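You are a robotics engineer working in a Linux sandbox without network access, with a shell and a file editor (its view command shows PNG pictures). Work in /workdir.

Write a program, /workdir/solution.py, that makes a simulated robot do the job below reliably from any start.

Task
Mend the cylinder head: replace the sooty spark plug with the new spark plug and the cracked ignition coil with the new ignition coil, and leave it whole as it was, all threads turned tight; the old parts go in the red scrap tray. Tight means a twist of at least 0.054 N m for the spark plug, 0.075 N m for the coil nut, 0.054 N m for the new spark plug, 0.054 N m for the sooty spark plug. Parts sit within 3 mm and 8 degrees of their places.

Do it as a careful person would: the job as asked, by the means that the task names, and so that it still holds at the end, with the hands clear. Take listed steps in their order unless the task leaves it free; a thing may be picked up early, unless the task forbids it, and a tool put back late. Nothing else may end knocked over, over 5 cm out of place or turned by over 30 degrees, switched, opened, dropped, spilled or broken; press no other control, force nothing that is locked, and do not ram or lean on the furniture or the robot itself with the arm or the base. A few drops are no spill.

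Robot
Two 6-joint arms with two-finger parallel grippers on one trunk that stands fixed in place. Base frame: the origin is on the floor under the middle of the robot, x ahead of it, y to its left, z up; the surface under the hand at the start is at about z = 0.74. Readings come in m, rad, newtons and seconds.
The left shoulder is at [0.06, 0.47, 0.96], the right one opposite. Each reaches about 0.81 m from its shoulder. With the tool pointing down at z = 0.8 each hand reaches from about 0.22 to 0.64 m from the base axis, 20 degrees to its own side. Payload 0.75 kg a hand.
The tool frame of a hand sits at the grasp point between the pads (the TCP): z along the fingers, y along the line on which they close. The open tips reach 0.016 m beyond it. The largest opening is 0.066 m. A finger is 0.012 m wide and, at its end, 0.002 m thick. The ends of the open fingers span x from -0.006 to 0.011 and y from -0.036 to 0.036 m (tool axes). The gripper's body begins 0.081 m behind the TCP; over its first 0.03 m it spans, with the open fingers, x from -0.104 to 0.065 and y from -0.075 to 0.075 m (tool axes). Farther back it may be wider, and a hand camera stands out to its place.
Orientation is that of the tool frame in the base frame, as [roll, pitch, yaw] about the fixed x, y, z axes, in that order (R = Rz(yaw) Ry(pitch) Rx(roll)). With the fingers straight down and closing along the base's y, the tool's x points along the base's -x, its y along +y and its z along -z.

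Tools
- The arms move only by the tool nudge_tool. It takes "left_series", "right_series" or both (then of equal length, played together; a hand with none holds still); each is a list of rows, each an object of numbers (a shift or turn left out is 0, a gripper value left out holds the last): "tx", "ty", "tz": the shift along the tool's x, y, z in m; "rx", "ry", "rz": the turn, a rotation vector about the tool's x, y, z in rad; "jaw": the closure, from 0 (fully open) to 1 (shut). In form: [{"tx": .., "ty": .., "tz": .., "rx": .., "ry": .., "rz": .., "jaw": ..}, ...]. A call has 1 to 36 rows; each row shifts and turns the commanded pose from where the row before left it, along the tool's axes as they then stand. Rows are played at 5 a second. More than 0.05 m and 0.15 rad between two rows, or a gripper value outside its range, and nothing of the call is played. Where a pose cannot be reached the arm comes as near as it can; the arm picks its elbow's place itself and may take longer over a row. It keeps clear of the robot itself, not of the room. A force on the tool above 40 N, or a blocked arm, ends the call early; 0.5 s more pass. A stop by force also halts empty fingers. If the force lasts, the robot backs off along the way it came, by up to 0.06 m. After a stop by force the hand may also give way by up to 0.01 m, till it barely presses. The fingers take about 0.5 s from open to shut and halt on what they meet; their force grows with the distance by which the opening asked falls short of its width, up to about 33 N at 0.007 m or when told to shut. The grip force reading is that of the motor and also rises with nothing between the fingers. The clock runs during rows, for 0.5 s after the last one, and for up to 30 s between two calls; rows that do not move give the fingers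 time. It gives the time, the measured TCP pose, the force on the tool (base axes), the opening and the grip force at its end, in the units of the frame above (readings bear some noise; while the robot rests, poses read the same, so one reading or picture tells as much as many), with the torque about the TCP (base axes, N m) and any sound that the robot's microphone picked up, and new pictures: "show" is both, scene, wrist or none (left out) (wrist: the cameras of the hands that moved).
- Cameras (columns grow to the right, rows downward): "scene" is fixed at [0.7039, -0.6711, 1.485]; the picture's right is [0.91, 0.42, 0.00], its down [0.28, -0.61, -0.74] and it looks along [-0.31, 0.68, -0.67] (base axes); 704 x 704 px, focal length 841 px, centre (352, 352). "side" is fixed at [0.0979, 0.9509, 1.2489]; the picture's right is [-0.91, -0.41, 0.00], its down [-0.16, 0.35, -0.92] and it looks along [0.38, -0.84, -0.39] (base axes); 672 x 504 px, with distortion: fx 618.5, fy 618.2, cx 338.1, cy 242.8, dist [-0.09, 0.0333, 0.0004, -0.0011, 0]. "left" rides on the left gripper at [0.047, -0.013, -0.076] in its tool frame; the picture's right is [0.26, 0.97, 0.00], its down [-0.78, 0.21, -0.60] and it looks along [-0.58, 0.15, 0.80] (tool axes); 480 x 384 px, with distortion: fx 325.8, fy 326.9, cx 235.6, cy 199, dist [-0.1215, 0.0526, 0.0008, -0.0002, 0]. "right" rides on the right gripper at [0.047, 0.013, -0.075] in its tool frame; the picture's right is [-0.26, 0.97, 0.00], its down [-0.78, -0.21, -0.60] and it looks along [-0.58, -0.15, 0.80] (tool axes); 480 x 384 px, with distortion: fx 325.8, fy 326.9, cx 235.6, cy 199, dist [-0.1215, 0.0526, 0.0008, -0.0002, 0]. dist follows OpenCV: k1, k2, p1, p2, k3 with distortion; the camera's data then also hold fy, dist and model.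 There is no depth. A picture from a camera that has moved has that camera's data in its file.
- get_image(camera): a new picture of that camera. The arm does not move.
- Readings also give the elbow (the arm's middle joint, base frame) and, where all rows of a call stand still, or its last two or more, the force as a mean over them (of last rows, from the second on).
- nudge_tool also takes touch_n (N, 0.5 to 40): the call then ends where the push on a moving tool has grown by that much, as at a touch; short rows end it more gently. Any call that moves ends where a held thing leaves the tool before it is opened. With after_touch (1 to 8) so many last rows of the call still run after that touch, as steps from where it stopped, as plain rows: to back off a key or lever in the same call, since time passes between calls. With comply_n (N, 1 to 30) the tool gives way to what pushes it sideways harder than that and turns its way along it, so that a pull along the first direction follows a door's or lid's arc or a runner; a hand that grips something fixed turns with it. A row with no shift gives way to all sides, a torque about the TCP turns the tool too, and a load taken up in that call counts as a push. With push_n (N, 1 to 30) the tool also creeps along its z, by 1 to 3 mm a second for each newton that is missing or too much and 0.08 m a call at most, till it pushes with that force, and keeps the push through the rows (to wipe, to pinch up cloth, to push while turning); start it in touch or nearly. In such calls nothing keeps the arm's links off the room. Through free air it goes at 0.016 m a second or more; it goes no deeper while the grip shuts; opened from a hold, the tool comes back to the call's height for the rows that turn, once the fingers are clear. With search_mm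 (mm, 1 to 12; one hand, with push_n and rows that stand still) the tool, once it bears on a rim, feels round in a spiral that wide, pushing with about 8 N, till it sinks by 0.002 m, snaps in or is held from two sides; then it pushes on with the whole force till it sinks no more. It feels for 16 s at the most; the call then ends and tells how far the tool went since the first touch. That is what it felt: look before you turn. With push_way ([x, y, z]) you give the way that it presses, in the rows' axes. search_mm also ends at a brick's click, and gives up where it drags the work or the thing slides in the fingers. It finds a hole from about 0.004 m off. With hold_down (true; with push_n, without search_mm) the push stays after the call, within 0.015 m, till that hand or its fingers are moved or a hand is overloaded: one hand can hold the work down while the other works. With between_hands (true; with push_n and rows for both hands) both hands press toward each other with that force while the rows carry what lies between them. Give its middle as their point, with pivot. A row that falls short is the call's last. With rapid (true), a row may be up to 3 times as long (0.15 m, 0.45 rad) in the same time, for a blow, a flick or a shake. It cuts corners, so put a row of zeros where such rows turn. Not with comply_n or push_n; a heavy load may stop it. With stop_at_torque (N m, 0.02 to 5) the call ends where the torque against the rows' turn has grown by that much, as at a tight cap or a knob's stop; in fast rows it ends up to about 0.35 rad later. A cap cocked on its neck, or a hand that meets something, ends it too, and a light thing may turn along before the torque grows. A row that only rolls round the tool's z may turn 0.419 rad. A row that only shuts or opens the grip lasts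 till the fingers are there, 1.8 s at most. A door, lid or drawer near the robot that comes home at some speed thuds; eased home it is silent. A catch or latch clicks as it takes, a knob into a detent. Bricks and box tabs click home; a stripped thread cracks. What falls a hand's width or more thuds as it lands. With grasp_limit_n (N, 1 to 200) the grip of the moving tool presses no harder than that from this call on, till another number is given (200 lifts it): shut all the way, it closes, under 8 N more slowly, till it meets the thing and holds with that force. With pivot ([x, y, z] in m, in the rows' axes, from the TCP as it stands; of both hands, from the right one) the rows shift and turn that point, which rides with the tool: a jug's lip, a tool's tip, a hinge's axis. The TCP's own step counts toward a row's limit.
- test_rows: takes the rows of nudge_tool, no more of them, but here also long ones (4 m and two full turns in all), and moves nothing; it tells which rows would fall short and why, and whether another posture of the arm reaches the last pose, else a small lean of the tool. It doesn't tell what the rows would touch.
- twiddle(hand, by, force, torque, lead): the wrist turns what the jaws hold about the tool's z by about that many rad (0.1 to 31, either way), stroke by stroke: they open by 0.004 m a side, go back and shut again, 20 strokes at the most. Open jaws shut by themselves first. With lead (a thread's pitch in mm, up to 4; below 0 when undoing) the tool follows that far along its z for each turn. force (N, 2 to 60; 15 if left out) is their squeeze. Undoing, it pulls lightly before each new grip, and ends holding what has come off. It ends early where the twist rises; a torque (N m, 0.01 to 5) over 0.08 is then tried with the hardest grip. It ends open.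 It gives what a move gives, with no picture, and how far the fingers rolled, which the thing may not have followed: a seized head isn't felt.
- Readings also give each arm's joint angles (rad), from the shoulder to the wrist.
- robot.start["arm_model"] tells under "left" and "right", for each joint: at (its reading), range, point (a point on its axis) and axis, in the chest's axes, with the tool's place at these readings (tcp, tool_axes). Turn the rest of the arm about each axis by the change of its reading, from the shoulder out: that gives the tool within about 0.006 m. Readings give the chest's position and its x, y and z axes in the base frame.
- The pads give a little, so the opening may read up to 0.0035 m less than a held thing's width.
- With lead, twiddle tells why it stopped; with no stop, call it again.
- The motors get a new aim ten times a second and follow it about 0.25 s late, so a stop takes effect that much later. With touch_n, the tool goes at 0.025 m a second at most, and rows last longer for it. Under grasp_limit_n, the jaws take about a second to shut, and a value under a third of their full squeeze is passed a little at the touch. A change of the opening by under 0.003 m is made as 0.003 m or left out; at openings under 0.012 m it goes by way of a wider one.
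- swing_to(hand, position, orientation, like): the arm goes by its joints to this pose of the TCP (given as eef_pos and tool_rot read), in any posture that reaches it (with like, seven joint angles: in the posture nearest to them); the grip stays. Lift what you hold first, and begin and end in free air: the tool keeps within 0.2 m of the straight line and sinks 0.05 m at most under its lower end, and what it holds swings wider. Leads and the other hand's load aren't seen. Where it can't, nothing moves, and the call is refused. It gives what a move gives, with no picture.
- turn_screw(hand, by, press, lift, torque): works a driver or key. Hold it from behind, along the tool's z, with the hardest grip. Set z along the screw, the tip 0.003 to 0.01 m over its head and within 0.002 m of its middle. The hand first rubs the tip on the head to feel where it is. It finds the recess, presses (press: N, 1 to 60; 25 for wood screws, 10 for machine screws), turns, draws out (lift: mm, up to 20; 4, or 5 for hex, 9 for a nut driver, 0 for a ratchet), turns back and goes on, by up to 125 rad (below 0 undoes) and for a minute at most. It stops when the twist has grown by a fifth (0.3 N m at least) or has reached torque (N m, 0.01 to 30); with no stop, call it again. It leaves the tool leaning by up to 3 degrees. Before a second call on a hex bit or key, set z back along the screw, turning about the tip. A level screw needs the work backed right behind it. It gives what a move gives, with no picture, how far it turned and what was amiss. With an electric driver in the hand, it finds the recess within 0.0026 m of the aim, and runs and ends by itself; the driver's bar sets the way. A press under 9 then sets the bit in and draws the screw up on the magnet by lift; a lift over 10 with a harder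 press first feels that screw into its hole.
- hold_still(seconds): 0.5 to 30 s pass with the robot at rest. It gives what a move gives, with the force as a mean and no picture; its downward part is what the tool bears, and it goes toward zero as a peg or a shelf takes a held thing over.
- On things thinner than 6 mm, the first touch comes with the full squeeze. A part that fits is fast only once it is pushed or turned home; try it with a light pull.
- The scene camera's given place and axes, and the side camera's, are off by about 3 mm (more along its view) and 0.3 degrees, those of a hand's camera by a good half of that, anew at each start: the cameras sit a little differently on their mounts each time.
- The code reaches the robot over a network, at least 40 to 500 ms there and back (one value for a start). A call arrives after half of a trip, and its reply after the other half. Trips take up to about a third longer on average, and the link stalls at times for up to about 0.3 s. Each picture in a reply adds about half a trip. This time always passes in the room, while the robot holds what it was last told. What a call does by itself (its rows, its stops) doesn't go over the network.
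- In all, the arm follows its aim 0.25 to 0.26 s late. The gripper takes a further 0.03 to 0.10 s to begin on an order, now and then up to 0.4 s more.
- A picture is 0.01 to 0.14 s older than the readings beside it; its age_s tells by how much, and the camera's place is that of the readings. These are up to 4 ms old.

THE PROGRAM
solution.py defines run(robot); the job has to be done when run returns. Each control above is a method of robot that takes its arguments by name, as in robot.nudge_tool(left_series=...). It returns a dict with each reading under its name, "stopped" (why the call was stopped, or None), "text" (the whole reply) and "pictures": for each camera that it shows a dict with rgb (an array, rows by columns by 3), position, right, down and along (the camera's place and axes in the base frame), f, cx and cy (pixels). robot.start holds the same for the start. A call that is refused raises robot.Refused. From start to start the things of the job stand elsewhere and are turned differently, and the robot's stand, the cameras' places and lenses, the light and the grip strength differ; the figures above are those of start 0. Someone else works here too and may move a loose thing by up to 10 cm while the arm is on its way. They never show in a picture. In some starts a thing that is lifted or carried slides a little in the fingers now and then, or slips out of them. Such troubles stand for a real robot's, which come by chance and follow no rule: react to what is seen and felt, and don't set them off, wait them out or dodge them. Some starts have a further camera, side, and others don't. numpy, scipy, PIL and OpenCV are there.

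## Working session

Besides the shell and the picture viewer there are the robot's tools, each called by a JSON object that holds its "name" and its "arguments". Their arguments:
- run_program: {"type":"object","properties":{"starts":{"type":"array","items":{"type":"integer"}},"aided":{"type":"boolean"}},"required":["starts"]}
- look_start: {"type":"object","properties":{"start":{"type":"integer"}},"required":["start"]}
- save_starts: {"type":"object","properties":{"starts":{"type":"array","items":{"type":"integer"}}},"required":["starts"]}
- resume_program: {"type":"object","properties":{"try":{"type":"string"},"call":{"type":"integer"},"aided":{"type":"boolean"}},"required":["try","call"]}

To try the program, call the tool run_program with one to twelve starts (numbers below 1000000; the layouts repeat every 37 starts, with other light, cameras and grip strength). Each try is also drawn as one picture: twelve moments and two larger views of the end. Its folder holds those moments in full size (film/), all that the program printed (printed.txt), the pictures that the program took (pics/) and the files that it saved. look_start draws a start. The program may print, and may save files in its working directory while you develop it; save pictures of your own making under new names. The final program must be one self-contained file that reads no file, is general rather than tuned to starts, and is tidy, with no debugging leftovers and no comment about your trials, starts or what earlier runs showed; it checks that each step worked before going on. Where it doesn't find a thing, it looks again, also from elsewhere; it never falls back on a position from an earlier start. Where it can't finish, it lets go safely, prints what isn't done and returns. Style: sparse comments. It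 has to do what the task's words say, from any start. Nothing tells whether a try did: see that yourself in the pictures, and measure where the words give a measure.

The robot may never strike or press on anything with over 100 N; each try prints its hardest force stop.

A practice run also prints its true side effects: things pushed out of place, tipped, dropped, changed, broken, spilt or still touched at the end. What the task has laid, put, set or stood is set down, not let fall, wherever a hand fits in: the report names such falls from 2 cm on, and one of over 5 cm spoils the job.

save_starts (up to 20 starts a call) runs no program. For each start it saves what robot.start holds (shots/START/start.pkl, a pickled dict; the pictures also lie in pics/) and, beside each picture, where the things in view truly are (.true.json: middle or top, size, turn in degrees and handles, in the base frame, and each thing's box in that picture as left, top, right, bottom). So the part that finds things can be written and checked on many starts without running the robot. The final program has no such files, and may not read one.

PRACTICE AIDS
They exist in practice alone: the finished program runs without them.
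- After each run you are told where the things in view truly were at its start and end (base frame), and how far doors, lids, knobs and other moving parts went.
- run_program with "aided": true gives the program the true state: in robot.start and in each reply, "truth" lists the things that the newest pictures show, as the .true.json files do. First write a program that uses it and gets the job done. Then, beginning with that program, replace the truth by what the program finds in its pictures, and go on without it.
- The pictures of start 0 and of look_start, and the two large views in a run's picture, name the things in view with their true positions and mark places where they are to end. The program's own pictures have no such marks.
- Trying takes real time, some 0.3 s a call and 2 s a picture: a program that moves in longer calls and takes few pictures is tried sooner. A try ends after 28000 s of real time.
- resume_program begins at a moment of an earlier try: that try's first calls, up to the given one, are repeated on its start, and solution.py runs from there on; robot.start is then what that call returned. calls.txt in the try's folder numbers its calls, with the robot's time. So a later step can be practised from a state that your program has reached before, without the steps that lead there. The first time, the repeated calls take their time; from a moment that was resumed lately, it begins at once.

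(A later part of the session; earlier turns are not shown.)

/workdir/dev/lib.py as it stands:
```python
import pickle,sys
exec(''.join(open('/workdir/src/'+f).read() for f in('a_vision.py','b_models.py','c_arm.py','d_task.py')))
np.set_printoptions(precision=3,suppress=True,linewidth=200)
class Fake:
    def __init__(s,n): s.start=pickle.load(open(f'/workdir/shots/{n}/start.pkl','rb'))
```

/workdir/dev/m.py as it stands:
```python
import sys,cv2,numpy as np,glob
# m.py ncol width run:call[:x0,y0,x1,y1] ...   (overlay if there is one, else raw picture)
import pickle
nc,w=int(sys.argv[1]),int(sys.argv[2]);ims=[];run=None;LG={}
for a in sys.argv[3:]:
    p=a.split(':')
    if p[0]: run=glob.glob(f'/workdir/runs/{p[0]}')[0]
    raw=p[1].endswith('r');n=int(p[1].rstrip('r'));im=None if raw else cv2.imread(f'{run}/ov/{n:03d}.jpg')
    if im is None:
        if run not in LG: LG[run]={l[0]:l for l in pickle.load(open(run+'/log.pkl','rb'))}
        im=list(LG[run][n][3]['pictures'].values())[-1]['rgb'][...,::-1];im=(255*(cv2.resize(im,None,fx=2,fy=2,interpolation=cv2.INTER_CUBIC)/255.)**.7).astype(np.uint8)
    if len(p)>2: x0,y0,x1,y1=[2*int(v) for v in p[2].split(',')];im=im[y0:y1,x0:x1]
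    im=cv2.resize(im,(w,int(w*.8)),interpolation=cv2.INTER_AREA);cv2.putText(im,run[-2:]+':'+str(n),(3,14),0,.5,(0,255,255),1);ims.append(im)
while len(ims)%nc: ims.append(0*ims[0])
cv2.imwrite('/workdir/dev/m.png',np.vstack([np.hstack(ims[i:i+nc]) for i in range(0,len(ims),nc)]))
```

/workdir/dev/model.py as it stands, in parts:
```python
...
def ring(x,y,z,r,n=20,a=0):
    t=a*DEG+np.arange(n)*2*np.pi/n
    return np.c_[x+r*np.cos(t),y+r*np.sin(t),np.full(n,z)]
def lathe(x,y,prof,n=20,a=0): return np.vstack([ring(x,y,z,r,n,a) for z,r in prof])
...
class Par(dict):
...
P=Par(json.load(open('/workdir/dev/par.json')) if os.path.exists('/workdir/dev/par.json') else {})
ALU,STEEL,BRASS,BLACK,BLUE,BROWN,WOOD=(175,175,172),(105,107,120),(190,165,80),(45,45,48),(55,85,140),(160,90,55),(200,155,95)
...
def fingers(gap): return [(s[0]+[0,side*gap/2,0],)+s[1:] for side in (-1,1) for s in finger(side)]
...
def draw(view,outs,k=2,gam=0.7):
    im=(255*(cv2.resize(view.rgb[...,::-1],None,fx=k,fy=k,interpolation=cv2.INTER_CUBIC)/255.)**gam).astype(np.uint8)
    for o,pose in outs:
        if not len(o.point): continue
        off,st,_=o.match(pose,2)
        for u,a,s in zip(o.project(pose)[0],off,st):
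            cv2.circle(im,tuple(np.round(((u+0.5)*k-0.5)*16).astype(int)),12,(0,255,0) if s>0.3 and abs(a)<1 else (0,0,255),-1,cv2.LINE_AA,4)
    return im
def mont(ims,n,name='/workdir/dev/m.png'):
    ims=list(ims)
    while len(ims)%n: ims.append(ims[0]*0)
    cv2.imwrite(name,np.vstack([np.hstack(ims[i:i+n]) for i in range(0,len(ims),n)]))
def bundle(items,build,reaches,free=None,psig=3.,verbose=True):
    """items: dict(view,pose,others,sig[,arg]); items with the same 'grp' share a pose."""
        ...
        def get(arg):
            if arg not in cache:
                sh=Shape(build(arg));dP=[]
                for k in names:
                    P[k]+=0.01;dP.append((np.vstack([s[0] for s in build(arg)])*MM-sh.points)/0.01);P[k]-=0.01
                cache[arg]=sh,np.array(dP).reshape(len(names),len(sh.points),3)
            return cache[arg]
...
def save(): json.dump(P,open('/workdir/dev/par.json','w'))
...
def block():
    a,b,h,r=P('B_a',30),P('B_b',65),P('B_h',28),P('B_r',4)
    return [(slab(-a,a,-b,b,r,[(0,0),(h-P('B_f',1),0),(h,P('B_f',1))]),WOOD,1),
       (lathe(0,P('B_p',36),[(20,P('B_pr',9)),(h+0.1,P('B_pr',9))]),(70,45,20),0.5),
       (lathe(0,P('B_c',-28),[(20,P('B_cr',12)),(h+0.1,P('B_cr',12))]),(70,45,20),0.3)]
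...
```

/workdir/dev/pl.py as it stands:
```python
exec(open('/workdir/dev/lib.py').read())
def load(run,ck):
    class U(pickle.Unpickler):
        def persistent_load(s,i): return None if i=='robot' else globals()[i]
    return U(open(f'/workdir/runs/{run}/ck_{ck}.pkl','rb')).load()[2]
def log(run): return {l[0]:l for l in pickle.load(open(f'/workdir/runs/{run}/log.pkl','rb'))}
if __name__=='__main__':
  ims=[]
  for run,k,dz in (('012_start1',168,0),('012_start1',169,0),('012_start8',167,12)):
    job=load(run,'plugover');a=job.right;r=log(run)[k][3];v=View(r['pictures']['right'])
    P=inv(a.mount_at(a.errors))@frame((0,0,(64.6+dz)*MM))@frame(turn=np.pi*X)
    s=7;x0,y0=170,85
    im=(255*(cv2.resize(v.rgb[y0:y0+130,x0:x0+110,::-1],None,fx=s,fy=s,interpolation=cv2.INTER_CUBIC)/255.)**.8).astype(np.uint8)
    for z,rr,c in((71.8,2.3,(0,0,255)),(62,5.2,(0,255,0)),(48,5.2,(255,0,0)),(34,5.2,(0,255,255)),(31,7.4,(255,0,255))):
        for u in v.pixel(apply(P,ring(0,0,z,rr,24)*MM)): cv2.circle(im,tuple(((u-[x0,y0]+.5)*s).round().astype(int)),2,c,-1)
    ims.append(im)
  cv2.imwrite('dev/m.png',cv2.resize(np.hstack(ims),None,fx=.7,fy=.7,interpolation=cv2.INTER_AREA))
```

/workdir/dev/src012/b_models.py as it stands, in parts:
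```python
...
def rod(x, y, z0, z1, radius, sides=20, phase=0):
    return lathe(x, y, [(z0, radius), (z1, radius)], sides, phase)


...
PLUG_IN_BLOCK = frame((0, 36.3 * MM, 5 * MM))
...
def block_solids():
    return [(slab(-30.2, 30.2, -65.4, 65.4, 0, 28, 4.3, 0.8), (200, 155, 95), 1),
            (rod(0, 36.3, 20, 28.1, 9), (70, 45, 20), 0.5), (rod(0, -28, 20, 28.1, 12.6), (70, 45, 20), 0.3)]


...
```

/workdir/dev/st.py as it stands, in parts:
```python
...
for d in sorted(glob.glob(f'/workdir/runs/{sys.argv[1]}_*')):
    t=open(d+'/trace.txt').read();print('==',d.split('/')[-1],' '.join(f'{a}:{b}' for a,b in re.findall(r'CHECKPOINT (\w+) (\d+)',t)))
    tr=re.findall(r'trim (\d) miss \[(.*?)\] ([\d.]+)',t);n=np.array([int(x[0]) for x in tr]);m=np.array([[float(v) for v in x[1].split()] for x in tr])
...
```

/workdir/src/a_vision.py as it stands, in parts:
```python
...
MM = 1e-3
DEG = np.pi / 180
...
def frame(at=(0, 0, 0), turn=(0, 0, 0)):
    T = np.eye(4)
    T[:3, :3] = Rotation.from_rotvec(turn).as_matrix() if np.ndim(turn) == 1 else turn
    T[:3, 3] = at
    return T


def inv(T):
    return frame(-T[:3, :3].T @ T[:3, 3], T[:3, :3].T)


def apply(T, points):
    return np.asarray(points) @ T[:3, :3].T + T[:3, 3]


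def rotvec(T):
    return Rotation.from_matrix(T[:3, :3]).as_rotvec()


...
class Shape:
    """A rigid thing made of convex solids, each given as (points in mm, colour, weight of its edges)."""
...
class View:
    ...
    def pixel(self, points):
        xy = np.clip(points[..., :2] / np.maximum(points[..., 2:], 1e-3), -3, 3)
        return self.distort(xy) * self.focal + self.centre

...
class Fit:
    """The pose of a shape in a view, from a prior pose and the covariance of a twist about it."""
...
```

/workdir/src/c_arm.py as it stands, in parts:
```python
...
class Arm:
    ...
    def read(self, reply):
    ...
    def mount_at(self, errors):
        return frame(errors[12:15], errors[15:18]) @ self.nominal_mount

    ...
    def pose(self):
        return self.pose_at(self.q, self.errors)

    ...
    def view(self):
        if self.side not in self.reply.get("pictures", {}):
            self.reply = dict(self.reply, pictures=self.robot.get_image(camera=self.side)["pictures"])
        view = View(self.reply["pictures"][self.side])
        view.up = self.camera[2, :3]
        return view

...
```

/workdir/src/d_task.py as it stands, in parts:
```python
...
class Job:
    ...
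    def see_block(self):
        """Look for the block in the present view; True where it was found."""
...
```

```bash
cd /workdir; cat dev/model.py | head -160; cat shots/10/pics/*scene*.true.json | head -120 | tr -d ' \n' | cut -c1-3000
```

```text
import sys,pickle,json,os
exec(open('/workdir/src/a_vision.py').read())
BENCH=(150,152,155)
def ring(x,y,z,r,n=20,a=0):
    t=a*DEG+np.arange(n)*2*np.pi/n
    return np.c_[x+r*np.cos(t),y+r*np.sin(t),np.full(n,z)]
def lathe(x,y,prof,n=20,a=0): return np.vstack([ring(x,y,z,r,n,a) for z,r in prof])
def slab(x0,x1,y0,y1,r,prof):
    out=[]
    for z,ins in prof:
        for k,(x,y) in enumerate(((x1-r,y1-r),(x0+r,y1-r),(x0+r,y0+r),(x1-r,y0+r))):
            t=(k*90+np.array([0,30,60,90]))*DEG
            out.append(np.c_[x+max(r-ins,0.01)*np.cos(t),y+max(r-ins,0.01)*np.sin(t),np.full(4,z)])
    return np.vstack(out)
def box(x0,x1,y0,y1,z0,z1): return np.array(list(itertools.product((x0,x1),(y0,y1),(z0,z1))),float)
def moved(sol,T): return [(apply(T,s[0]),)+tuple(s[1:]) for s in sol]
class Par(dict):
    def __call__(s,k,v): return s.setdefault(k,float(v))
P=Par(json.load(open('/workdir/dev/par.json')) if os.path.exists('/workdir/dev/par.json') else {})
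ALU,STEEL,BRASS,BLACK,BLUE,BROWN,WOOD=(175,175,172),(105,107,120),(190,165,80),(45,45,48),(55,85,140),(160,90,55),(200,155,95)
EAR=np.arctan2(-22,-31)
def coil(col=BLACK):
    # origin: top centre, ear along +x
    a,b,h,f=P('c_a',15),P('c_b',13),P('c_h',26),P('c_f',2.5)
    e0,e1,er=P('e_z0',-27),P('e_z1',-23),P('e_r',10)
    return [(slab(-a,a,-b,b,f,[(-h,0.7*f),(-h+f,0),(-f,0),(-0.3*f,0.3*f),(0,0.98*f)]),col,1),
      (np.vstack([lathe(38,0,[(e0,er),(e1,er)]),box(a-1,a,-er,er,e0,e1)]),col,1),
      (slab(-P('k_x',27),-a+1,-P('k_b',8),P('k_b',8),1.5,[(P('k_z0',-19),0),(P('k_z1',-6),0)]),(85,88,97),1),
      (lathe(0,0,[(P('b_z',-67),P('b_r0',9)),(-h,P('b_r1',9))]),(30,28,28) if col==BLACK else (55,40,30),1)]
def nut():
    return [(lathe(0,0,[(5,P('n_br',4)),(P('n_h',9.5)+0.05,P('n_br',4))]),(70,58,25),1),(lathe(0,0,[(0,P('n_fr',8.5)),(P('n_fz',1.5),P('n_fr',8.5))]),BRASS,1),
      (lathe(0,0,[(1,P('n_r',7.5)),(P('n_h',9.5),P('n_r',7.5))],6,P('n_a',0)),BRASS,0.5)]
def casting():
    dz=P('deck',70);y0=P('d_y0',-52)
    S=[(slab(P('d_x0',-48),P('d_x1',92),y0,164-y0,P('d_r',5),[(P('d_z0',56),0),(dz,0)]),ALU,1),
       (slab(P('m_x0',-46),P('m_x1',90),P('m_y0',-50),164-P('m_y0',-50),4,[(5,0),(60,0)]),ALU,0),
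       (box(P('l_x0',-52),P('l_x1',96),P('l_y0',-56),164-P('l_y0',-56),0,P('l_z',9)),ALU,0.3),
       (slab(P('f_x0',25),P('f_x1',89),P('f_y0',-50),164-P('f_y0',-50),P('f_r',2),[(dz,0),(P('f_z',74),0)]),BLACK,1)]
    vr,vz=P('v_r',8),P('v_z',105)
    S+=[(slab(P('v_x0',36),P('v_x1',80),P('v_y0',-45),164-P('v_y0',-45),vr,[(72,0),(vz-vr,0),(vz-0.5*vr,0.134*vr),(vz-0.134*vr,0.5*vr),(vz,0.98*vr)]),BLACK,1)]
    for y in (82-P('t_y',107),82+P('t_y',107)):
        w=P('t_w',18)
        S+=[(box(P('t_x',-80),-50,y-w,y+w,0,P('t_z',4)),BLUE,1),(box(94,124,y-w,y+w,0,P('t_z',4)),BLUE,1),
            (lathe(P('t_bx',-68),y,[(3,P('t_br',6)),(P('t_bz',8),P('t_br',6))]),(190,190,200),0.3)]
    for y in (-41,41,123,205):
        S+=[(lathe(P('o_x',2),y,[(dz,P('w_r',8.5)),(P('w_z',71.5),P('w_r',8.5))]),(140,142,150),0.3),
            (lathe(P('o_x',2),y,[(dz,P('o_r',7)),(P('o_z',77),P('o_r',7))],6,P('o_a',0)),STEEL,0.5),
            (lathe(P('s_x',31),y,[(73,P('s_r',3.8)),(P('s_z',78),P('s_r',3.8))],6,P('s_a',0)),(130,115,55),1)]
    for y in (0,82,164):
        x1,y1=38*np.cos(EAR),y+38*np.sin(EAR)
        S+=[(lathe(x1,y1,[(dz,P('p_fr',12)),(P('p_fz',77),P('p_r0',8.5))]),(160,160,157),1),
            (lathe(x1,y1,[(dz,P('p_r0',8.5)),(164+P('e_z0',0),P('p_r1',8))]),ALU,1),
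            (lathe(x1,y1,[(137,P('st_r',3)),(147,P('st_r',3))],12),(170,172,180),0),
            (lathe(0,y,[(dz,P('g_r',12)),(P('g_z',71.5),P('g_r',12))]),(165,165,170),0),
            (slab(-P('h_h',16),P('h_h',16),-P('h_w',19),P('h_w',19),P('h_r',12),[(0,0),(1,0)])[:,[2,1,0]]+[P('h_x',-48),y,P('h_z',33)],(35,35,35),1)]
    S+=[(lathe(P('q_x',58),P('q_y',190),[(vz,P('q_r',19)),(P('q_z',116),P('q_r',19))]),(235,150,20),0.3)]
    return S
def head(full=True):
    S=casting()
    for y in (0,82,164):
        if y==0 and not full: continue
        S+=moved(coil(BROWN if y==0 else BLACK),frame((0,y,164),EAR*Z))
        S+=moved(nut(),frame((38*np.cos(EAR),y+38*np.sin(EAR),164+P('e_z1',0))))
        S+=[(lathe(0,y,[(70,P('u_r',7)),(100,P('u_r',7))]),(95,60,30) if y==0 else (150,150,155),1 if y==0 else 0)]
    return S
def finger(side):
    tz=P('g_tz',16);tx=P('g_tx',6.5);tn=P('g_tn',-3);zb=-40;ty=P('g_ty',0);by=P('g_by',4);tt=P('g_tt',2)
    w=np.array([(tx,ty,tz),(tn,ty,tz),(P('g_tox',6.5),tt,tz),(tn,tt,tz),
        (P('g_bx',23),by,zb),(P('g_bn',-21),by,zb),(P('g_ox',20),P('g_bt',22),zb),(P('g_bn',-21),P('g_bt',22),zb)])
    w2=np.vstack([w[4:],w[4:]+(w[4:]-w[:4])*0.25])
    c=np.vstack([ring(P('g_cx',18),P('g_cz',-54),y,P('g_cr',10),20)[:,[0,2,1]] for y in (P('g_cy0',6),P('g_cy1',24))])
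    base=box(-25,22,P('g_cy0',6),P('g_cy1',24),-85,-54)
    return [(p*[1,side,1],(25,25,25),wt) for p,wt in ((w,1),(w2,0),(c,0.3),(base,0))]
def fingers(gap): return [(s[0]+[0,side*gap/2,0],)+s[1:] for side in (-1,1) for s in finger(side)]
def tool(r,h='right'): return frame(r[h+'_eef_pos'],Rotation.from_euler('xyz',r[h+'_tool_rot']).as_matrix())
def draw(view,outs,k=2,gam=0.7):
    im=(255*(cv2.resize(view.rgb[...,::-1],None,fx=k,fy=k,interpolation=cv2.INTER_CUBIC)/255.)**gam).astype(np.uint8)
    for o,pose in outs:
        if not len(o.point): continue
        off,st,_=o.match(pose,2)
        for u,a,s in zip(o.project(pose)[0],off,st):
            cv2.circle(im,tuple(np.round(((u+0.5)*k-0.5)*16).astype(int)),12,(0,255,0) if s>0.3 and abs(a)<1 else (0,0,255),-1,cv2.LINE_AA,4)
    return im
def mont(ims,n,name='/workdir/dev/m.png'):
    ims=list(ims)
    while len(ims)%n: ims.append(ims[0]*0)
    cv2.imwrite(name,np.vstack([np.hstack(ims[i:i+n]) for i in range(0,len(ims),n)]))
def bundle(items,build,reaches,free=None,psig=3.,verbose=True):
    """items: dict(view,pose,others,sig[,arg]); items with the same 'grp' share a pose."""
    build(items[0].get('arg'));names=[k for k in P if free is None or free(k)];p0={k:P[k] for k in names}
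    for reach in reaches:
        cache={}
        def get(arg):
            if arg not in cache:
                sh=Shape(build(arg));dP=[]
                for k in names:
                    P[k]+=0.01;dP.append((np.vstack([s[0] for s in build(arg)])*MM-sh.points)/0.01);P[k]-=0.01
                cache[arg]=sh,np.array(dP).reshape(len(names),len(sh.points),3)
            return cache[arg]
        grp=sorted({it.get('grp',i) for i,it in enumerate(items)});n=len(names);N=n+6*len(grp)
        H=np.zeros((N,N));g=np.zeros(N);stat={};done=set()
        for i,it in enumerate(items):
            sh,dP=get(it.get('arg'));it.setdefault('pose0',it['pose'])
            o=Outline(it['view'],sh,it['pose'],it.get('others',()));it['o']=o
            gi=grp.index(it.get('grp',i));ix=np.r_[:n,n+6*gi:n+6*gi+6]
            if gi not in done:
                done.add(gi);pw=1/np.array(it['sig'])**2
                H[ix[n:],ix[n:]]+=pw;g[ix[n:]]-=pw*twist(inv(it['pose0'])@it['pose'])
            if not len(o.point): continue
            off,st,J=o.match(it['pose'],reach)
            e=sh.ends[o.edge];d=dP[:,e[:,0]]*(1-o.share)[:,None]+dP[:,e[:,1]]*o.share[:,None]
            J=np.c_[np.einsum('knj,nj->nk',d,J[:,:3]),J];w=st*o.weight/(1+(off/(0.25*reach))**2)/(0.4*reach)**2
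            H[np.ix_(ix,ix)]+=J.T@(J*w[:,None]);g[ix]+=J.T@(w*off);it['q']=np.mean((st>0.3)&(abs(off)<1))
            for s,a,b in zip(sh.owner[o.edge],off,st): stat.setdefault(s,[]).append((a,b))
        H[range(n),range(n)]+=1/psig**2;g[:n]-=np.array([P[k]-p0[k] for k in names])/psig**2
        x=np.linalg.solve(H,g)*(1.4 if reach>2 else 1.2)
        for k,v in zip(names,x): P[k]+=v
        for i,it in enumerate(items):
            gi=grp.index(it.get('grp',i));v=x[n+6*gi:n+6*gi+6];it['pose']=it['pose']@frame(v[:3],v[3:])
    sd=np.sqrt(np.diag(np.linalg.inv(H)))
    if verbose:
        print(' '.join(f'{k}={P[k]:.1f}'+('?' if s>0.5 else '') for k,s in zip(names,sd)))
        print('q',' '.join(f"{it.get('q',0):.2f}" for it in items))
    return stat
def save(): json.dump(P,open('/workdir/dev/par.json','w'))
def plug(new=True):
    # origin: foot
    st,ins=((150,148,145),(225,225,225)) if new else ((95,60,30),(90,80,65))
    return [(lathe(0,0,[(P('j_z0',2),P('j_r0',5)),(12,P('j_r0',5))],16),st,0.5),
      (lathe(0,0,[(P('j_z1',12),P('j_r1',7)),(22,P('j_r1',7))],16),st,0.5),
      (lathe(0,0,[(P('j_z2',22),P('j_r2',8)),(P('j_z3',31),P('j_r2',8))],6,P('j_a',0)),st,0.5),
      (lathe(0,0,[(30,P('j_r4',5.3)),(P('j_z4',47),P('j_r4',5.3)),(P('j_z5',63),P('j_r5',4.8))],16),ins,1),
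      (lathe(0,0,[(60,P('j_r6',3)),(P('j_z6',71),P('j_r6',3)),(72,2)],12),(190,190,195),0.5)]
def block():
    a,b,h,r=P('B_a',30),P('B_b',65),P('B_h',28),P('B_r',4)
    return [(slab(-a,a,-b,b,r,[(0,0),(h-P('B_f',1),0),(h,P('B_f',1))]),WOOD,1),
       (lathe(0,P('B_p',36),[(20,P('B_pr',9)),(h+0.1,P('B_pr',9))]),(70,45,20),0.5),
       (lathe(0,P('B_c',-28),[(20,P('B_cr',12)),(h+0.1,P('B_cr',12))]),(70,45,20),0.3)]
def eye(): return [(lathe(38,0,[(P('e_z1',0)-1,P('y_r',6.5)),(P('e_z1',0)+0.2,P('y_r',6.5))]),(170,170,175),1)]
def spares(): return block()+moved(plug(),frame((0,P('B_p',36),P('B_pz',5))))+moved(coil()+eye(),frame((0,P('B_c',-28),P('B_cz',72)),EAR*Z))
def shift_search(o,pose,reach,step=2):
    pix,nor=o.project(pose);v=o.view
    g=np.stack([cv2.Sobel(cv2.GaussianBlur(v.smooth,(0,0),1.0),cv2.CV_32F,*d)/4 for d in((1,0),(0,1))],-1)/(v.smooth.mean(2)+40)[...,None,None]
    g=np.pad(g.reshape(*g.shape[:2],6),((reach,reach),(reach,reach),(0,0)))
    want=(unit(o.change)[:,:,None]*nor[:,None]).reshape(-1,6).astype(np.float32)
    sc=0
    for (x,y),w,k in zip(pix.round().astype(int),want,o.weight):
        sc=sc+k*np.tanh(g[y:y+2*reach+1:step,x:x+2*reach+1:step]@w/0.15)
    y,x=np.unravel_index(sc.argmax(),sc.shape);c=pix.mean(0)
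    a,b=v.ray(np.array([c,c+np.array([x,y])*step-reach]))
    return frame(turn=np.cross(a,b))@pose,sc.max()/o.weight.sum()
{"time_s":0.0,"things":[{"name":"cylinderhead","centre":[0.405,-0.155,0.814],"size":[0.284,0.204,0.148],"yaw":-90.0,"tilt":0,"foot_top_z":[0.74,0.888],"box":[313,295,466,436]},{"name":"sparkplug","centre":[0.383,-0.073,0.834],"size":[0.016,0.015,0.072],"yaw":-90.0,"tilt":0,"foot_top_z":[0.798,0.87],"box":[354,369,362,379]},{"name":"ignitioncoil","centre":[0.378,-0.076,0.871],"size":[0.057,0.072,0.067],"yaw":-90.0,"tilt":0,"foot_top_z":[0.837,0.904],"box":[340,333,383,370]},{"name":"coilnut","centre":[0.352,-0.095,0.886],"size":[0.017,0.017,0.01],"yaw":-90.0,"tilt":0,"foot_top_z":[0.881,0.891],"box":[373,346,383,356]},{"name":"sparkplug","centre":[0.383,-0.155,0.834],"size":[0.016,0.015,0.072],"yaw":-90.0,"tilt":0,"foot_top_z":[0.798,0.87],"box":[388,351,397,361]},{"name":"ignitioncoil","centre":[0.378,-0.158,0.871],"size":[0.057,0.072,0.067],"yaw":-90.0,"tilt":0,"foot_top_z":[0.837,0.904],"box":[376,315,419,352]},{"name":"coilnut","centre":[0.352,-0.177,0.886],"size":[0.017,0.017,0.01],"yaw":-90.0,"tilt":0,"foot_top_z":[0.881,0.891],"box":[409,328,418,338]},{"name":"newsparkplug","centre":[0.394,-0.34,0.781],"size":[0.016,0.015,0.072],"yaw":-114.0,"tilt":0,"foot_top_z":[0.745,0.817],"box":[456,315,464,337]},{"name":"newignitioncoil","centre":[0.362,-0.399,0.778],"size":[0.057,0.072,0.067],"yaw":-114.0,"tilt":0,"foot_top_z":[0.745,0.812],"box":[477,306,512,335]},{"name":"coilnut","centre":[0.352,-0.259,0.886],"size":[0.017,0.017,0.01],"yaw":-90.0,"tilt":0,"foot_top_z":[0.881,0.891],"box":[442,311,451,320]},{"name":"sootysparkplug","centre":[0.383,-0.237,0.834],"size":[0.016,0.015,0.072],"yaw":-90.0,"tilt":0,"foot_top_z":[0.798,0.87],"box":[421,333,430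,344]},{"name":"crackedignitioncoil","centre":[0.378,-0.24,0.871],"size":[0.057,0.072,0.067],"yaw":-90.0,"tilt":0,"foot_top_z":[0.837,0.904],"box":[411,298,452,334]},{"name":"redscraptray","top":[0.34,0.125,0.744],"size":[0.194,0.144],"yaw":-90.0},{"name":"redscraptray","centre":[0.34,0.125,0.755],"size":[0.2,0.15,0.03],"yaw":-90.0,"tilt":0,"foot_top_z":[0.74,0.77],"box":[216,412,350,512]},{"name":"sparesblock","centre":[0.379,-0.372,0.754],"size":[0.13,0.06,0.028],"yaw":-114.0,"tilt":0,"foot_top_z":[0.74,0.768],"box":[450,318,512,354]},{"name":"leaflet","centre":[0.637,0.187,0.873],"size":[0.42,0.193,0.265],"yaw":-80.0,"tilt":0,"foot_top_z":[0.74,1.005],"box":[34,216,284,470]}]}
```

```bash
cd /workdir; grep -n "#2\(0[89]\|1[0-9]\) " runs/014_start10/trace.txt | cut -c1-120; python3 - <<'E'
__name__='x';exec(open('/workdir/dev/pl.py').read())
L=log('014_start10')
print([k for k in L if 'right' in L[k][3].get('pictures',{}) and k>200])
E
python3 dev/m.py 3 400 014_start10:209r:170,120,290,216 :216r:170,120,290,216 :217r:170,120,290,216 :58r:170,120,290,216 :62r:170,100,290,196 :19r:170,120,290,216
```

```text
459:#208 576s R fetch_nut  13r g50.2 F[-1  1  0] T-0.02
462:#209 579s R reach_for  7r g35.3 F[ 2  0 -1] T0.03
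465:#210 581s R reach_for  4r g35.3 F[-1  1  0] T0.0
466:#211 583s R reach_for  4r g35.3 F[ 0  0 -1] T0.06
468:#212 585s R reach_for  7r g35.3 F[ 1  0 -1] T-0.01
470:#213 586s R reach_for  4r g35.3 F[-1 -1 -1] T0.04
472:#214 588s R fetch_nut  1r g11.9 F[0 0 0] T-0.07
473:#215 590s R fetch_nut  6r g11.9 F[ 2  0 -1] T0.01 CN<61,-258,34 y60 t1>
475:#216 595s R carry_over  21r g11.9 F[1 1 0] T-0.02 CN<-29,-23,174 y126 t1>
485:#217 598s R carry_over  6r g11.9 F[1 1 0] T0.0 CN<-29,-21,158 y126 t1>
495:#218 601s R carry_over  4r g11.9 F[ 0  1 -1] T-0.01 CN<-30,-21,158 y126 t1>
496:#219 603s R carry_over  4r g11.9 F[1 0 0] T0.01
[207, 208, 209, 216, 217, 227, 232, 235, 238, 241, 247, 250, 253, 258, 267, 269, 285]
```

View /workdir/dev/m.png

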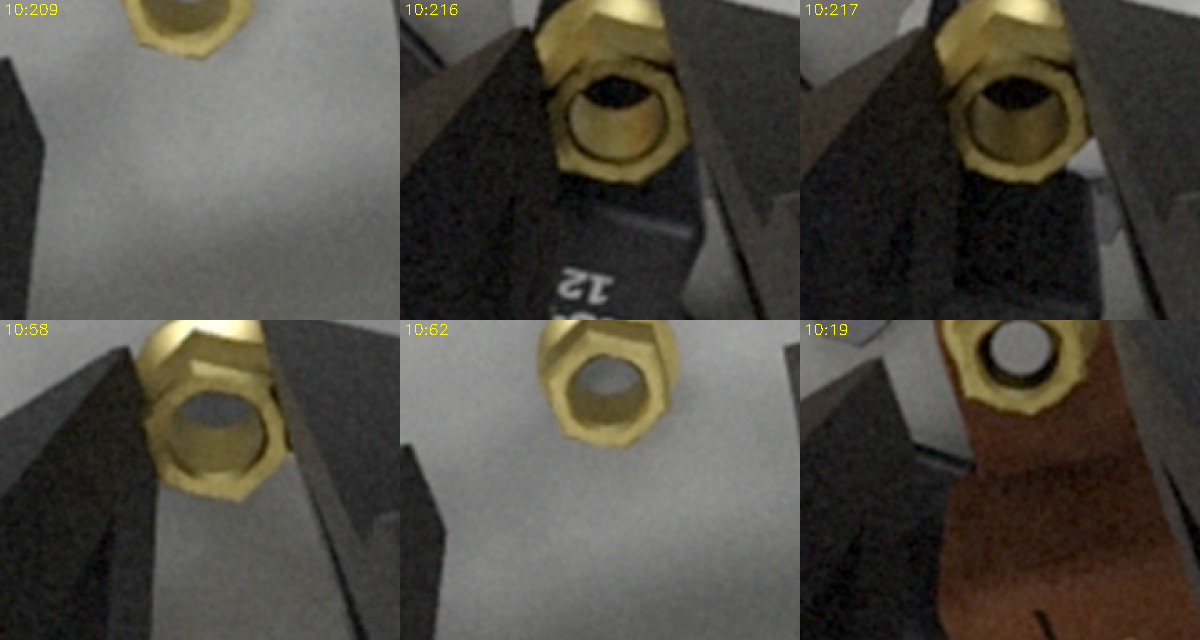

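```bash
cd /workdir; cat > dev/fitn.py <<'E'
__name__='x';exec(open('/workdir/dev/pl.py').read())
import re
src=open('/workdir/dev/model.py').read()
exec(src[src.index('class Par'):src.index('P=Par(')]);P=Par({})
exec(src[src.index('def draw('):src.index('def save()')])
def nut(arg=None):
    h=P('h',10)
    return [(lathe(0,0,[(0,P('fr',8.5)),(P('fz',1.2),P('fr',8.5)),(P('cz',2.8),6.4)],24),BRASS,1),
      (np.vstack([rod(0,0,2,P('hz',9.2),P('hr',7.5),6),ring(0,0,h,P('tr',6.2),24)]),BRASS,1),
      (rod(0,0,5,h+.05,P('br',4.6),24),(95,80,35),1)]
items=[]
for s in (10,18,2,23,26,35):
    run=f'014_start{s}';L=log(run);t=open(f'runs/{run}/trace.txt').read();ck=dict(re.findall(r'CHECKPOINT (\w+) (\d+)',t))
    job=load(run,'c');a=job.right;k=int(ck['c']);nutpose=job.nut.pose
    use=[(job,k,'bench')]
    if 'i' in ck:
        j2=load(run,'i');pics=[n for n in L if n>int(ck['i']) and 'right' in L[n][3].get('pictures',{})]
        use+=[(j2,pics[1],'bench')]
        co=[int(x) for x in re.findall(r'#(\d+) \d+s R carry_over',t) if int(x) in pics]
        use+=[(j2,n,'hand') for n in co[:2]]
    for j,n,kind in use:
        a=j.right;a.read(L[n][3]);v=a.view();hand=inv(a.mount_at(a.errors))
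        if kind=='bench': p0=inv(a.camera)@nutpose;sig=[3e-3,3e-3,.6e-3,.005,.005,.3]
        else: p0=hand@frame((0,0,20.5*MM),np.pi*X);sig=[3e-3,1e-3,.8e-3,.01,.03,.02]
        fits=[Fit(v,Shape(nut()),p0@frame(turn=y*DEG*Z),np.diag(np.array(sig)**2),[a.fingers()],search=8*(kind=='bench'),reach=5) for y in ((0,20,40) if kind=='bench' else (0,))]
        f=max(fits,key=lambda f:f.quality)
        p1=f.pose.copy()
        items.append(dict(view=v,pose=f.pose,pose0=p0@frame(turn=rotvec(inv(p0)@f.pose)*Z),others=[a.fingers()],sig=sig,kind=kind,ref=a.camera if kind=='bench' else inv(hand),n=(s,n)))
bundle(items,nut,[3,2.5,2,2,1.5,1.5,1.5,1.5,1.5,1.5],psig=1.)
for it in items: print(it['n'],it['kind'],(it['ref']@it['pose'])[:3,3]*1e3,round(it['q'],2))
ims=[]
for it in items[:12]:
    im=draw(it['view'],[(it['o'],it['pose'])],k=4);c=(it['view'].pixel(it['pose'][:3,3])*4).astype(int)
    ims.append(im[c[1]-120:c[1]+180,c[0]-150:c[0]+150])
mont(ims,4)
E
python3 dev/fitn.py
```

```text
h=10.5 fr=8.5 fz=1.4 cz=2.8? hz=10.4 hr=7.1 tr=6.3 br=4.7
q 0.93 0.94 0.79 0.75 0.94 0.95 0.92 0.65 0.73 0.82 0.86 0.60 0.67 0.94 0.91 0.76 0.80 0.88 0.88 0.58 0.59
(10, 62) bench [  61.523 -259.589    0.068] 0.93
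(10, 209) bench [  62.138 -259.371    0.002] 0.94
(10, 216) hand [-0.212  0.047 20.565] 0.79
(10, 217) hand [-0.399  0.011 21.026] 0.75
(18, 71) bench [  44.429 -155.575   -0.261] 0.94
(2, 67) bench [   2.365 -157.741    0.229] 0.95
(2, 231) bench [   3.317 -157.805    0.151] 0.92
(2, 235) hand [-0.817 -0.029 19.991] 0.65
(2, 236) hand [-0.93  -0.111 20.271] 0.73
(23, 63) bench [   4.467 -163.587    0.216] 0.82
(23, 217) bench [   5.282 -163.679    0.076] 0.86
(23, 224) hand [ 0.13  -0.015 20.334] 0.6
(23, 225) hand [-0.254 -0.122 20.751] 0.67
(26, 79) bench [   1.19  -158.866    0.18 ] 0.94
(26, 217) bench [   1.61  -159.051    0.434] 0.91
(26, 222) hand [-0.744  0.014 20.531] 0.76
(26, 223) hand [-0.927 -0.016 20.926] 0.8
(35, 71) bench [ -79.596 -158.487   -0.181] 0.88
(35, 230) bench [ -79.515 -158.046   -0.341] 0.88
(35, 237) hand [-0.114 -0.086 20.553] 0.58
(35, 238) hand [-0.152 -0.05  20.571] 0.59
```

View /workdir/dev/m.png

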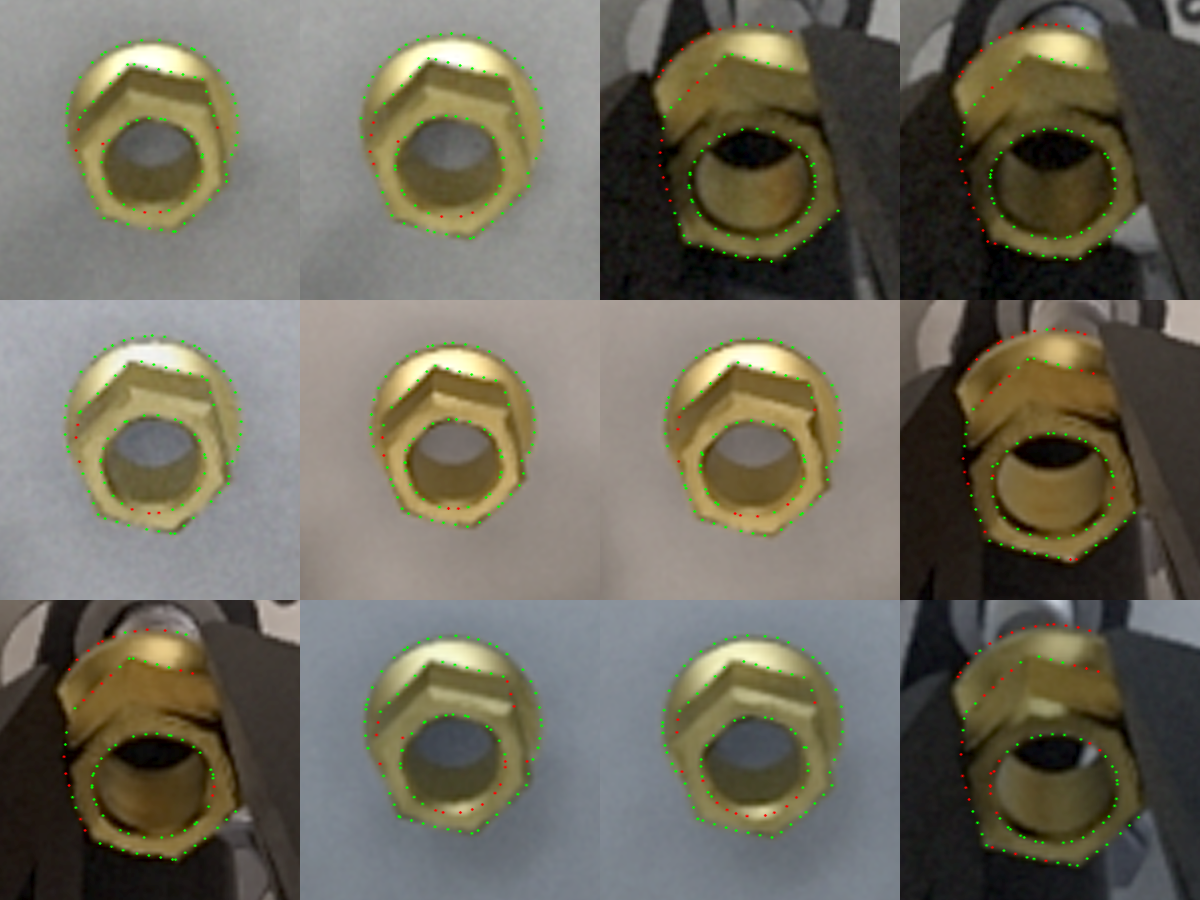

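```bash
cd /workdir; for s in 10 18 2 23 26 35; do echo == $s; grep "fetch_spare\|carry_over" runs/014_start$s/trace.txt | grep "NSP" | cut -c1-110 | head -4; grep -A1 "in hand" runs/014_start$s/trace.txt | head -0; done; python3 dev/m.py 3 400 014_start10:144r:150,20,330,164 :152r:150,60,330,204 :153r:150,60,330,204 014_start23:148r:150,60,330,204 014_start10:93r:150,20,330,164 :125r:150,60,330,204
```

```text
== 10
#150 429s R fetch_spare  1r g8.9 F[1 0 0] T-0.02 NSP<10,-102,41 y-114 t1>
#151 432s R fetch_spare  9r g8.9 F[ 2  0 -2] T-0.01 NSP<9,-102,83 y-114 t1> NIC<-22,-162,38 y-113 t0> SB<-5,-1
#152 436s R carry_over  19r g8.9 F[ 0 -1 -1] T0.01 NSP<-1,0,120 y-79 t0>
#153 440s R carry_over  5r g8.9 F[1 1 0] T-0.04 NSP<0,-1,112 y-79 t3>
== 18
#151 387s R fetch_spare  1r g8.8 F[0 0 0] T-0.03 NSP<-123,-55,41 y-58 t1>
#152 389s R fetch_spare  9r g8.8 F[ 0  0 -1] T0.04 NSP<-123,-56,83 y-58 t1> NIC<-92,-115,38 y-58 t0> SB<-104,-
#153 394s R carry_over  21r g8.8 F[2 2 0] T-0.02 NSP<-1,2,118 y-11 t0>
#154 397s R carry_over  4r g8.8 F[ 2  2 -1] T0.01 NSP<-2,-1,109 y-11 t2>
== 2
#163 401s R fetch_spare  1r g9.0 F[0 0 0] T0.0 NSP<-147,-82,41 y-81 t1>
#164 403s R fetch_spare  9r g9.0 F[ 0  0 -1] T0.01 NSP<-148,-83,83 y-80 t1> NIC<-141,-150,38 y-80 t0> SB<-142,
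#165 408s R carry_over  20r g9.0 F[-1 -2 -1] T0.04 NSP<0,1,117 y-35 t1>
#166 411s R carry_over  4r g9.0 F[3 2 1] T0.01 NSP<-1,0,108 y-35 t2>
== 23
#152 398s R fetch_spare  1r g9.0 F[0 0 0] T0.02 NSP<-153,-33,41 y-98 t0>
#153 400s R fetch_spare  9r g9.0 F[ 1  1 -1] T-0.01 NSP<-155,-32,83 y-98 t0> NIC<-167,-100,38 y-97 t0> SB<-158
#154 405s R carry_over  19r g9.0 F[-3 -3 -1] T0.01 NSP<-3,1,122 y-58 t0>
#155 408s R carry_over  5r g9.0 F[ 1  1 -1] T-0.02 NSP<-2,1,106 y-58 t2>
== 26
#164 413s R fetch_spare  1r g9.0 F[1 1 0] T-0.02 NSP<-125,-7,41 y-102 t1> NIC<-144,-72,38 y-102 t0>
#165 416s R fetch_spare  9r g9.0 F[ 1  1 -1] T0.0 NSP<-126,-8,83 y-102 t1> NIC<-144,-73,38 y-101 t0> SB<-134,-
#166 420s R carry_over  17r g9.0 F[-1 -1 -1] T0.01 NSP<-3,0,118 y-75 t1>
#167 423s R carry_over  4r g9.0 F[ 1  1 -2] T-0.02 NSP<-2,0,110 y-75 t2>
== 35
#156 388s R fetch_spare  1r g8.8 F[0 0 0] T0.01 NSP<34,-181,41 y-83 t0>
#157 390s R fetch_spare  9r g8.8 F[ 1  1 -1] T0.01 NSP<34,-181,84 y-83 t0> NIC<37,-248,38 y-83 t0> SB<38,-217,
#158 395s R carry_over  19r g8.8 F[ 1  1 -1] T0.04 NSP<-1,-2,117 y-52 t0>
#159 398s R carry_over  4r g8.8 F[ 0 -1 -2] T0.03 NSP<0,-2,110 y-52 t2>Traceback (most recent call last):
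  File "/workdir/dev/m.py", line 11, in <module>
    im=list(LG[run][n][3]['pictures'].values())[-1]['rgb'][...,::-1];im=(255*(cv2.resize(im,None,fx=2,fy=2,interpolation=cv2.INTER_CUBIC)/255.)**.7).astype(np.uint8)
       ~~~~~~~~~~~~~~~~~~~~~~~~~~~~~~~~~~~~~~~~^^^^
IndexError: list index out of range
```

View /workdir/dev/m.png

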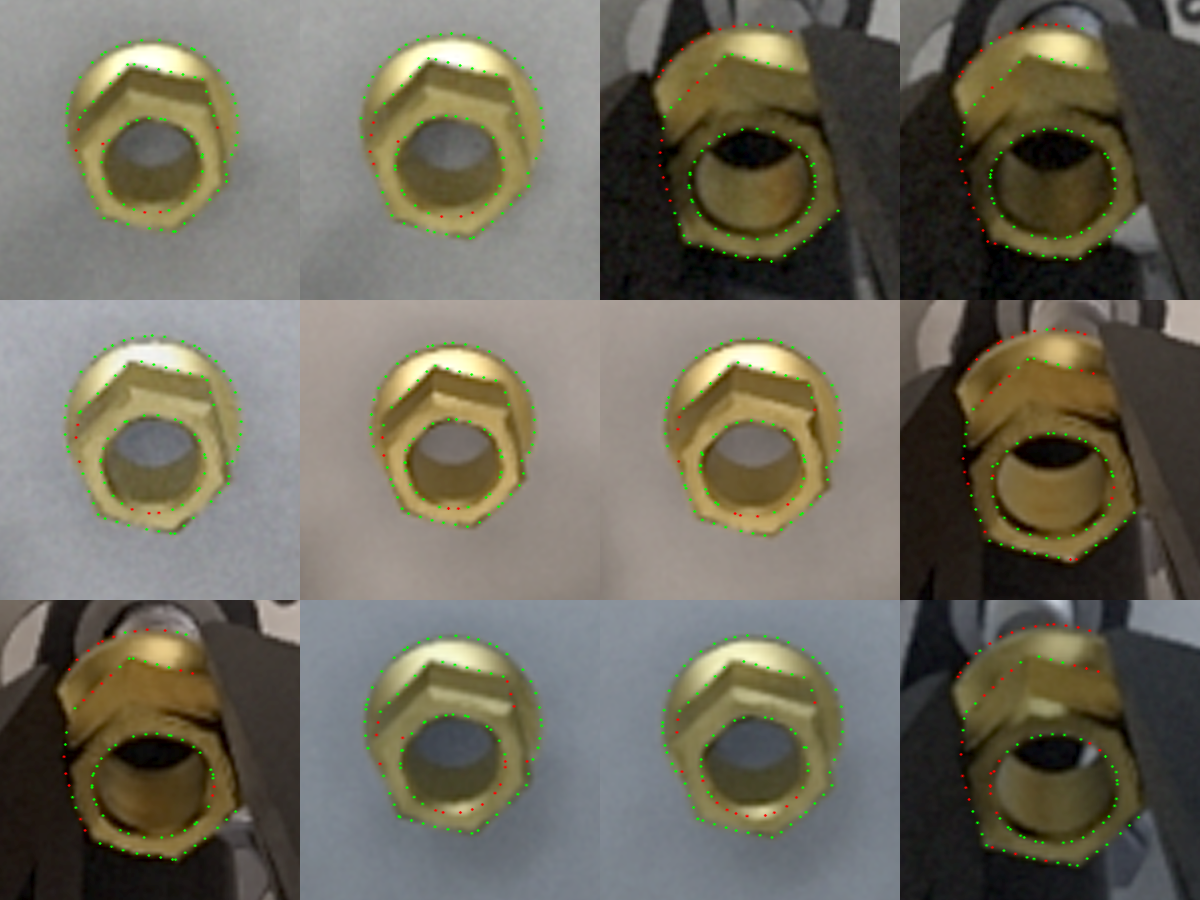

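```bash
cd /workdir; python3 - <<'E'
__name__='x';exec(open('/workdir/dev/pl.py').read())
L=log('014_start10')
print([k for k in L if 'right' in L[k][3].get('pictures',{}) and 90<k<160])
E
python3 dev/m.py 3 400 014_start10:144r:150,20,330,164 :152r:150,60,330,204 :153r:150,60,330,204 014_start23:154r:150,60,330,204 014_start2:165r:150,60,330,204 014_start10:93r:150,20,330,164
```

```text
[93, 98, 101, 104, 106, 109, 111, 117, 126, 143, 144, 152, 153]
```

View /workdir/dev/m.png

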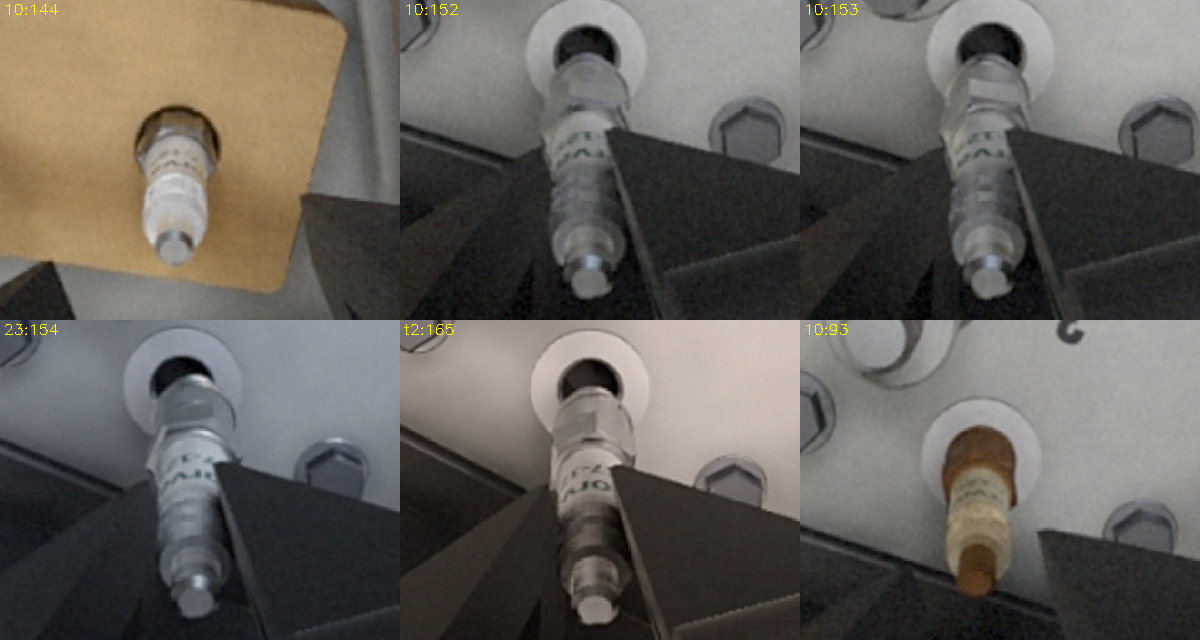

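```bash
cd /workdir; cat > dev/fitp.py <<'E'
__name__='x';exec(open('/workdir/dev/pl.py').read())
import re
src=open('/workdir/dev/model.py').read()
exec(src[src.index('class Par'):src.index('P=Par(')]);P=Par({})
exec(src[src.index('def draw('):src.index('def save()')])
def plug(arg=None):
    steel, china, ribs = ((125, 125, 125), (225, 225, 220), (95, 95, 95) if arg=='hand' else (200,200,198))
    pieces = [(2, 12, 5, steel, 0.3), (P('s0',12), P('s1',30.5), P('sr',7.4), steel, 0.5), (30, P('c1',33.3), P('cr',6.1), steel, 0),
              (P('b0',33.2), P('b1',49.5), P('br',5.35), china, 1),
              (49, P('i1',63.5), P('ir',4.9), ribs, 0.5), (63, P('t1',70.5), P('tr',3.1), (110,110,110), .5), (70, P('d1',71.8), P('dr',2.25), (170, 170, 170), 2)]
    return [(rod(0, 0, z0, z1, radius, 16), colour, weight) for z0, z1, radius, colour, weight in pieces]
items=[]
for s in (10,18,2,23,26,35):
    run=f'014_start{s}';L=log(run);t=open(f'runs/{run}/trace.txt').read();ck=dict(re.findall(r'CHECKPOINT (\w+) (\d+)',t))
    j=load(run,'g');pics=[n for n in L if n>int(ck['g']) and 'right' in L[n][3].get('pictures',{})]
    co=[int(x) for x in re.findall(r'#(\d+) \d+s R carry_over',t) if int(x) in pics]
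    blk=[n for n in pics if n<co[0]]
    a=j.right
    for n in blk:
        a.read(L[n][3]);j.see_block()
        v=a.view();p0=inv(a.camera)@j.block@PLUG_IN_BLOCK
        items.append(dict(view=v,pose=p0,others=[a.fingers(),(Shape(block_solids()[:1]),inv(a.camera)@j.block)],sig=[1.5e-3,1.5e-3,.5e-3,.015,.015,.001],kind='block',arg='block',ref=inv(j.block@PLUG_IN_BLOCK)@a.camera,n=(s,n)))
    for n in co[:2]:
        a.read(L[n][3]);v=a.view();hand=inv(a.mount_at(a.errors))
        p0=hand@frame((0,0,(67+3*(s==23))*MM),np.pi*X)
        items.append(dict(view=v,pose=p0,others=[a.fingers()],sig=[1e-3,.5e-3,(3 if s==23 else .7)*1e-3,.005,.012,.001],kind='hand',arg='hand',ref=inv(hand),n=(s,n)))
bundle(items,plug,[4,4,3,3,2.5,2,2,1.5,1.5,1.5,1.5,1.5,1.5],psig=1.)
for it in items: Q=it['ref']@it['pose'];print(it['n'],it['kind'],Q[:3,3]*1e3,Q[:2,2]/DEG,round(it['q'],2))
ims=[]
for it in items[1:4]+items[5:8]+items[13:16]+items[17:20]:
    im=draw(it['view'],[(it['o'],it['pose'])],k=4);c=(it['view'].pixel(apply(it['pose'],.05*Z))*4).astype(int)
    im=cv2.copyMakeBorder(im,300,300,300,300,0);c+=300
    ims.append(im[c[1]-230:c[1]+230,c[0]-100:c[0]+100])
mont(ims,6)
E
python3 dev/fitp.py
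```

```text
s0=12.1 s1=30.8 sr=7.9 c1=33.3? cr=6.1? b0=31.0 b1=47.4 br=5.5 i1=62.3 ir=4.8 t1=68.9 tr=3.0 d1=70.1 dr=2.1
q 0.61 0.61 0.41 0.42 0.61 0.54 0.44 0.49 0.56 0.55 0.54 0.46 0.54 0.52 0.45 0.47 0.62 0.62 0.44 0.42 0.54 0.51 0.44 0.38
(10, 143) block [-0.235  0.125  0.071] [1.256 0.296] 0.61
(10, 144) block [0.097 0.598 0.197] [ 0.789 -0.246] 0.61
(10, 152) hand [-0.252 -0.368 66.508] [-1.14  0.1 ] 0.41
(10, 153) hand [-0.297 -0.328 66.362] [-1.041  0.073] 0.42
(18, 146) block [ 0.031 -0.352 -0.058] [0.397 0.13 ] 0.61
(18, 147) block [-0.044 -0.057  0.052] [ 0.54  -0.303] 0.54
(18, 153) hand [-0.727 -0.337 66.92 ] [-0.548  0.184] 0.44
(18, 154) hand [-0.757 -0.281 66.839] [-0.498  0.129] 0.49
(2, 154) block [-0.482  0.255  0.041] [ 1.048 -0.053] 0.56
(2, 155) block [-0.017 -0.286  0.052] [0.643 0.153] 0.55
(2, 165) hand [-0.64  -0.207 66.793] [-0.444  0.044] 0.54
(2, 166) hand [-0.732 -0.127 66.84 ] [-0.39  -0.032] 0.46
(23, 139) block [ 0.307 -0.239  0.071] [0.64 0.32] 0.54
(23, 140) block [ 0.509 -0.251  0.09 ] [1.091 0.894] 0.52
(23, 154) hand [-0.146  0.016 67.93 ] [-0.163 -0.137] 0.45
(23, 155) hand [-0.278 -0.074 67.662] [ 0.097 -0.046] 0.47
(26, 156) block [ 0.286 -0.278  0.058] [0.649 0.778] 0.62
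(26, 157) block [ 0.102 -0.282 -0.011] [1.129 0.826] 0.62
(26, 166) hand [-0.493 -0.254 66.867] [-0.411  0.141] 0.44
(26, 167) hand [-0.543 -0.166 66.858] [-0.357  0.08 ] 0.42
(35, 149) block [-0.075 -0.09   0.066] [1.141 0.13 ] 0.54
(35, 150) block [ 0.432 -0.322  0.111] [1.07  0.414] 0.51
(35, 158) hand [-0.498 -0.233 66.877] [-0.489  0.065] 0.44
(35, 159) hand [-0.614 -0.16  66.87 ] [-0.37   0.014] 0.38
```

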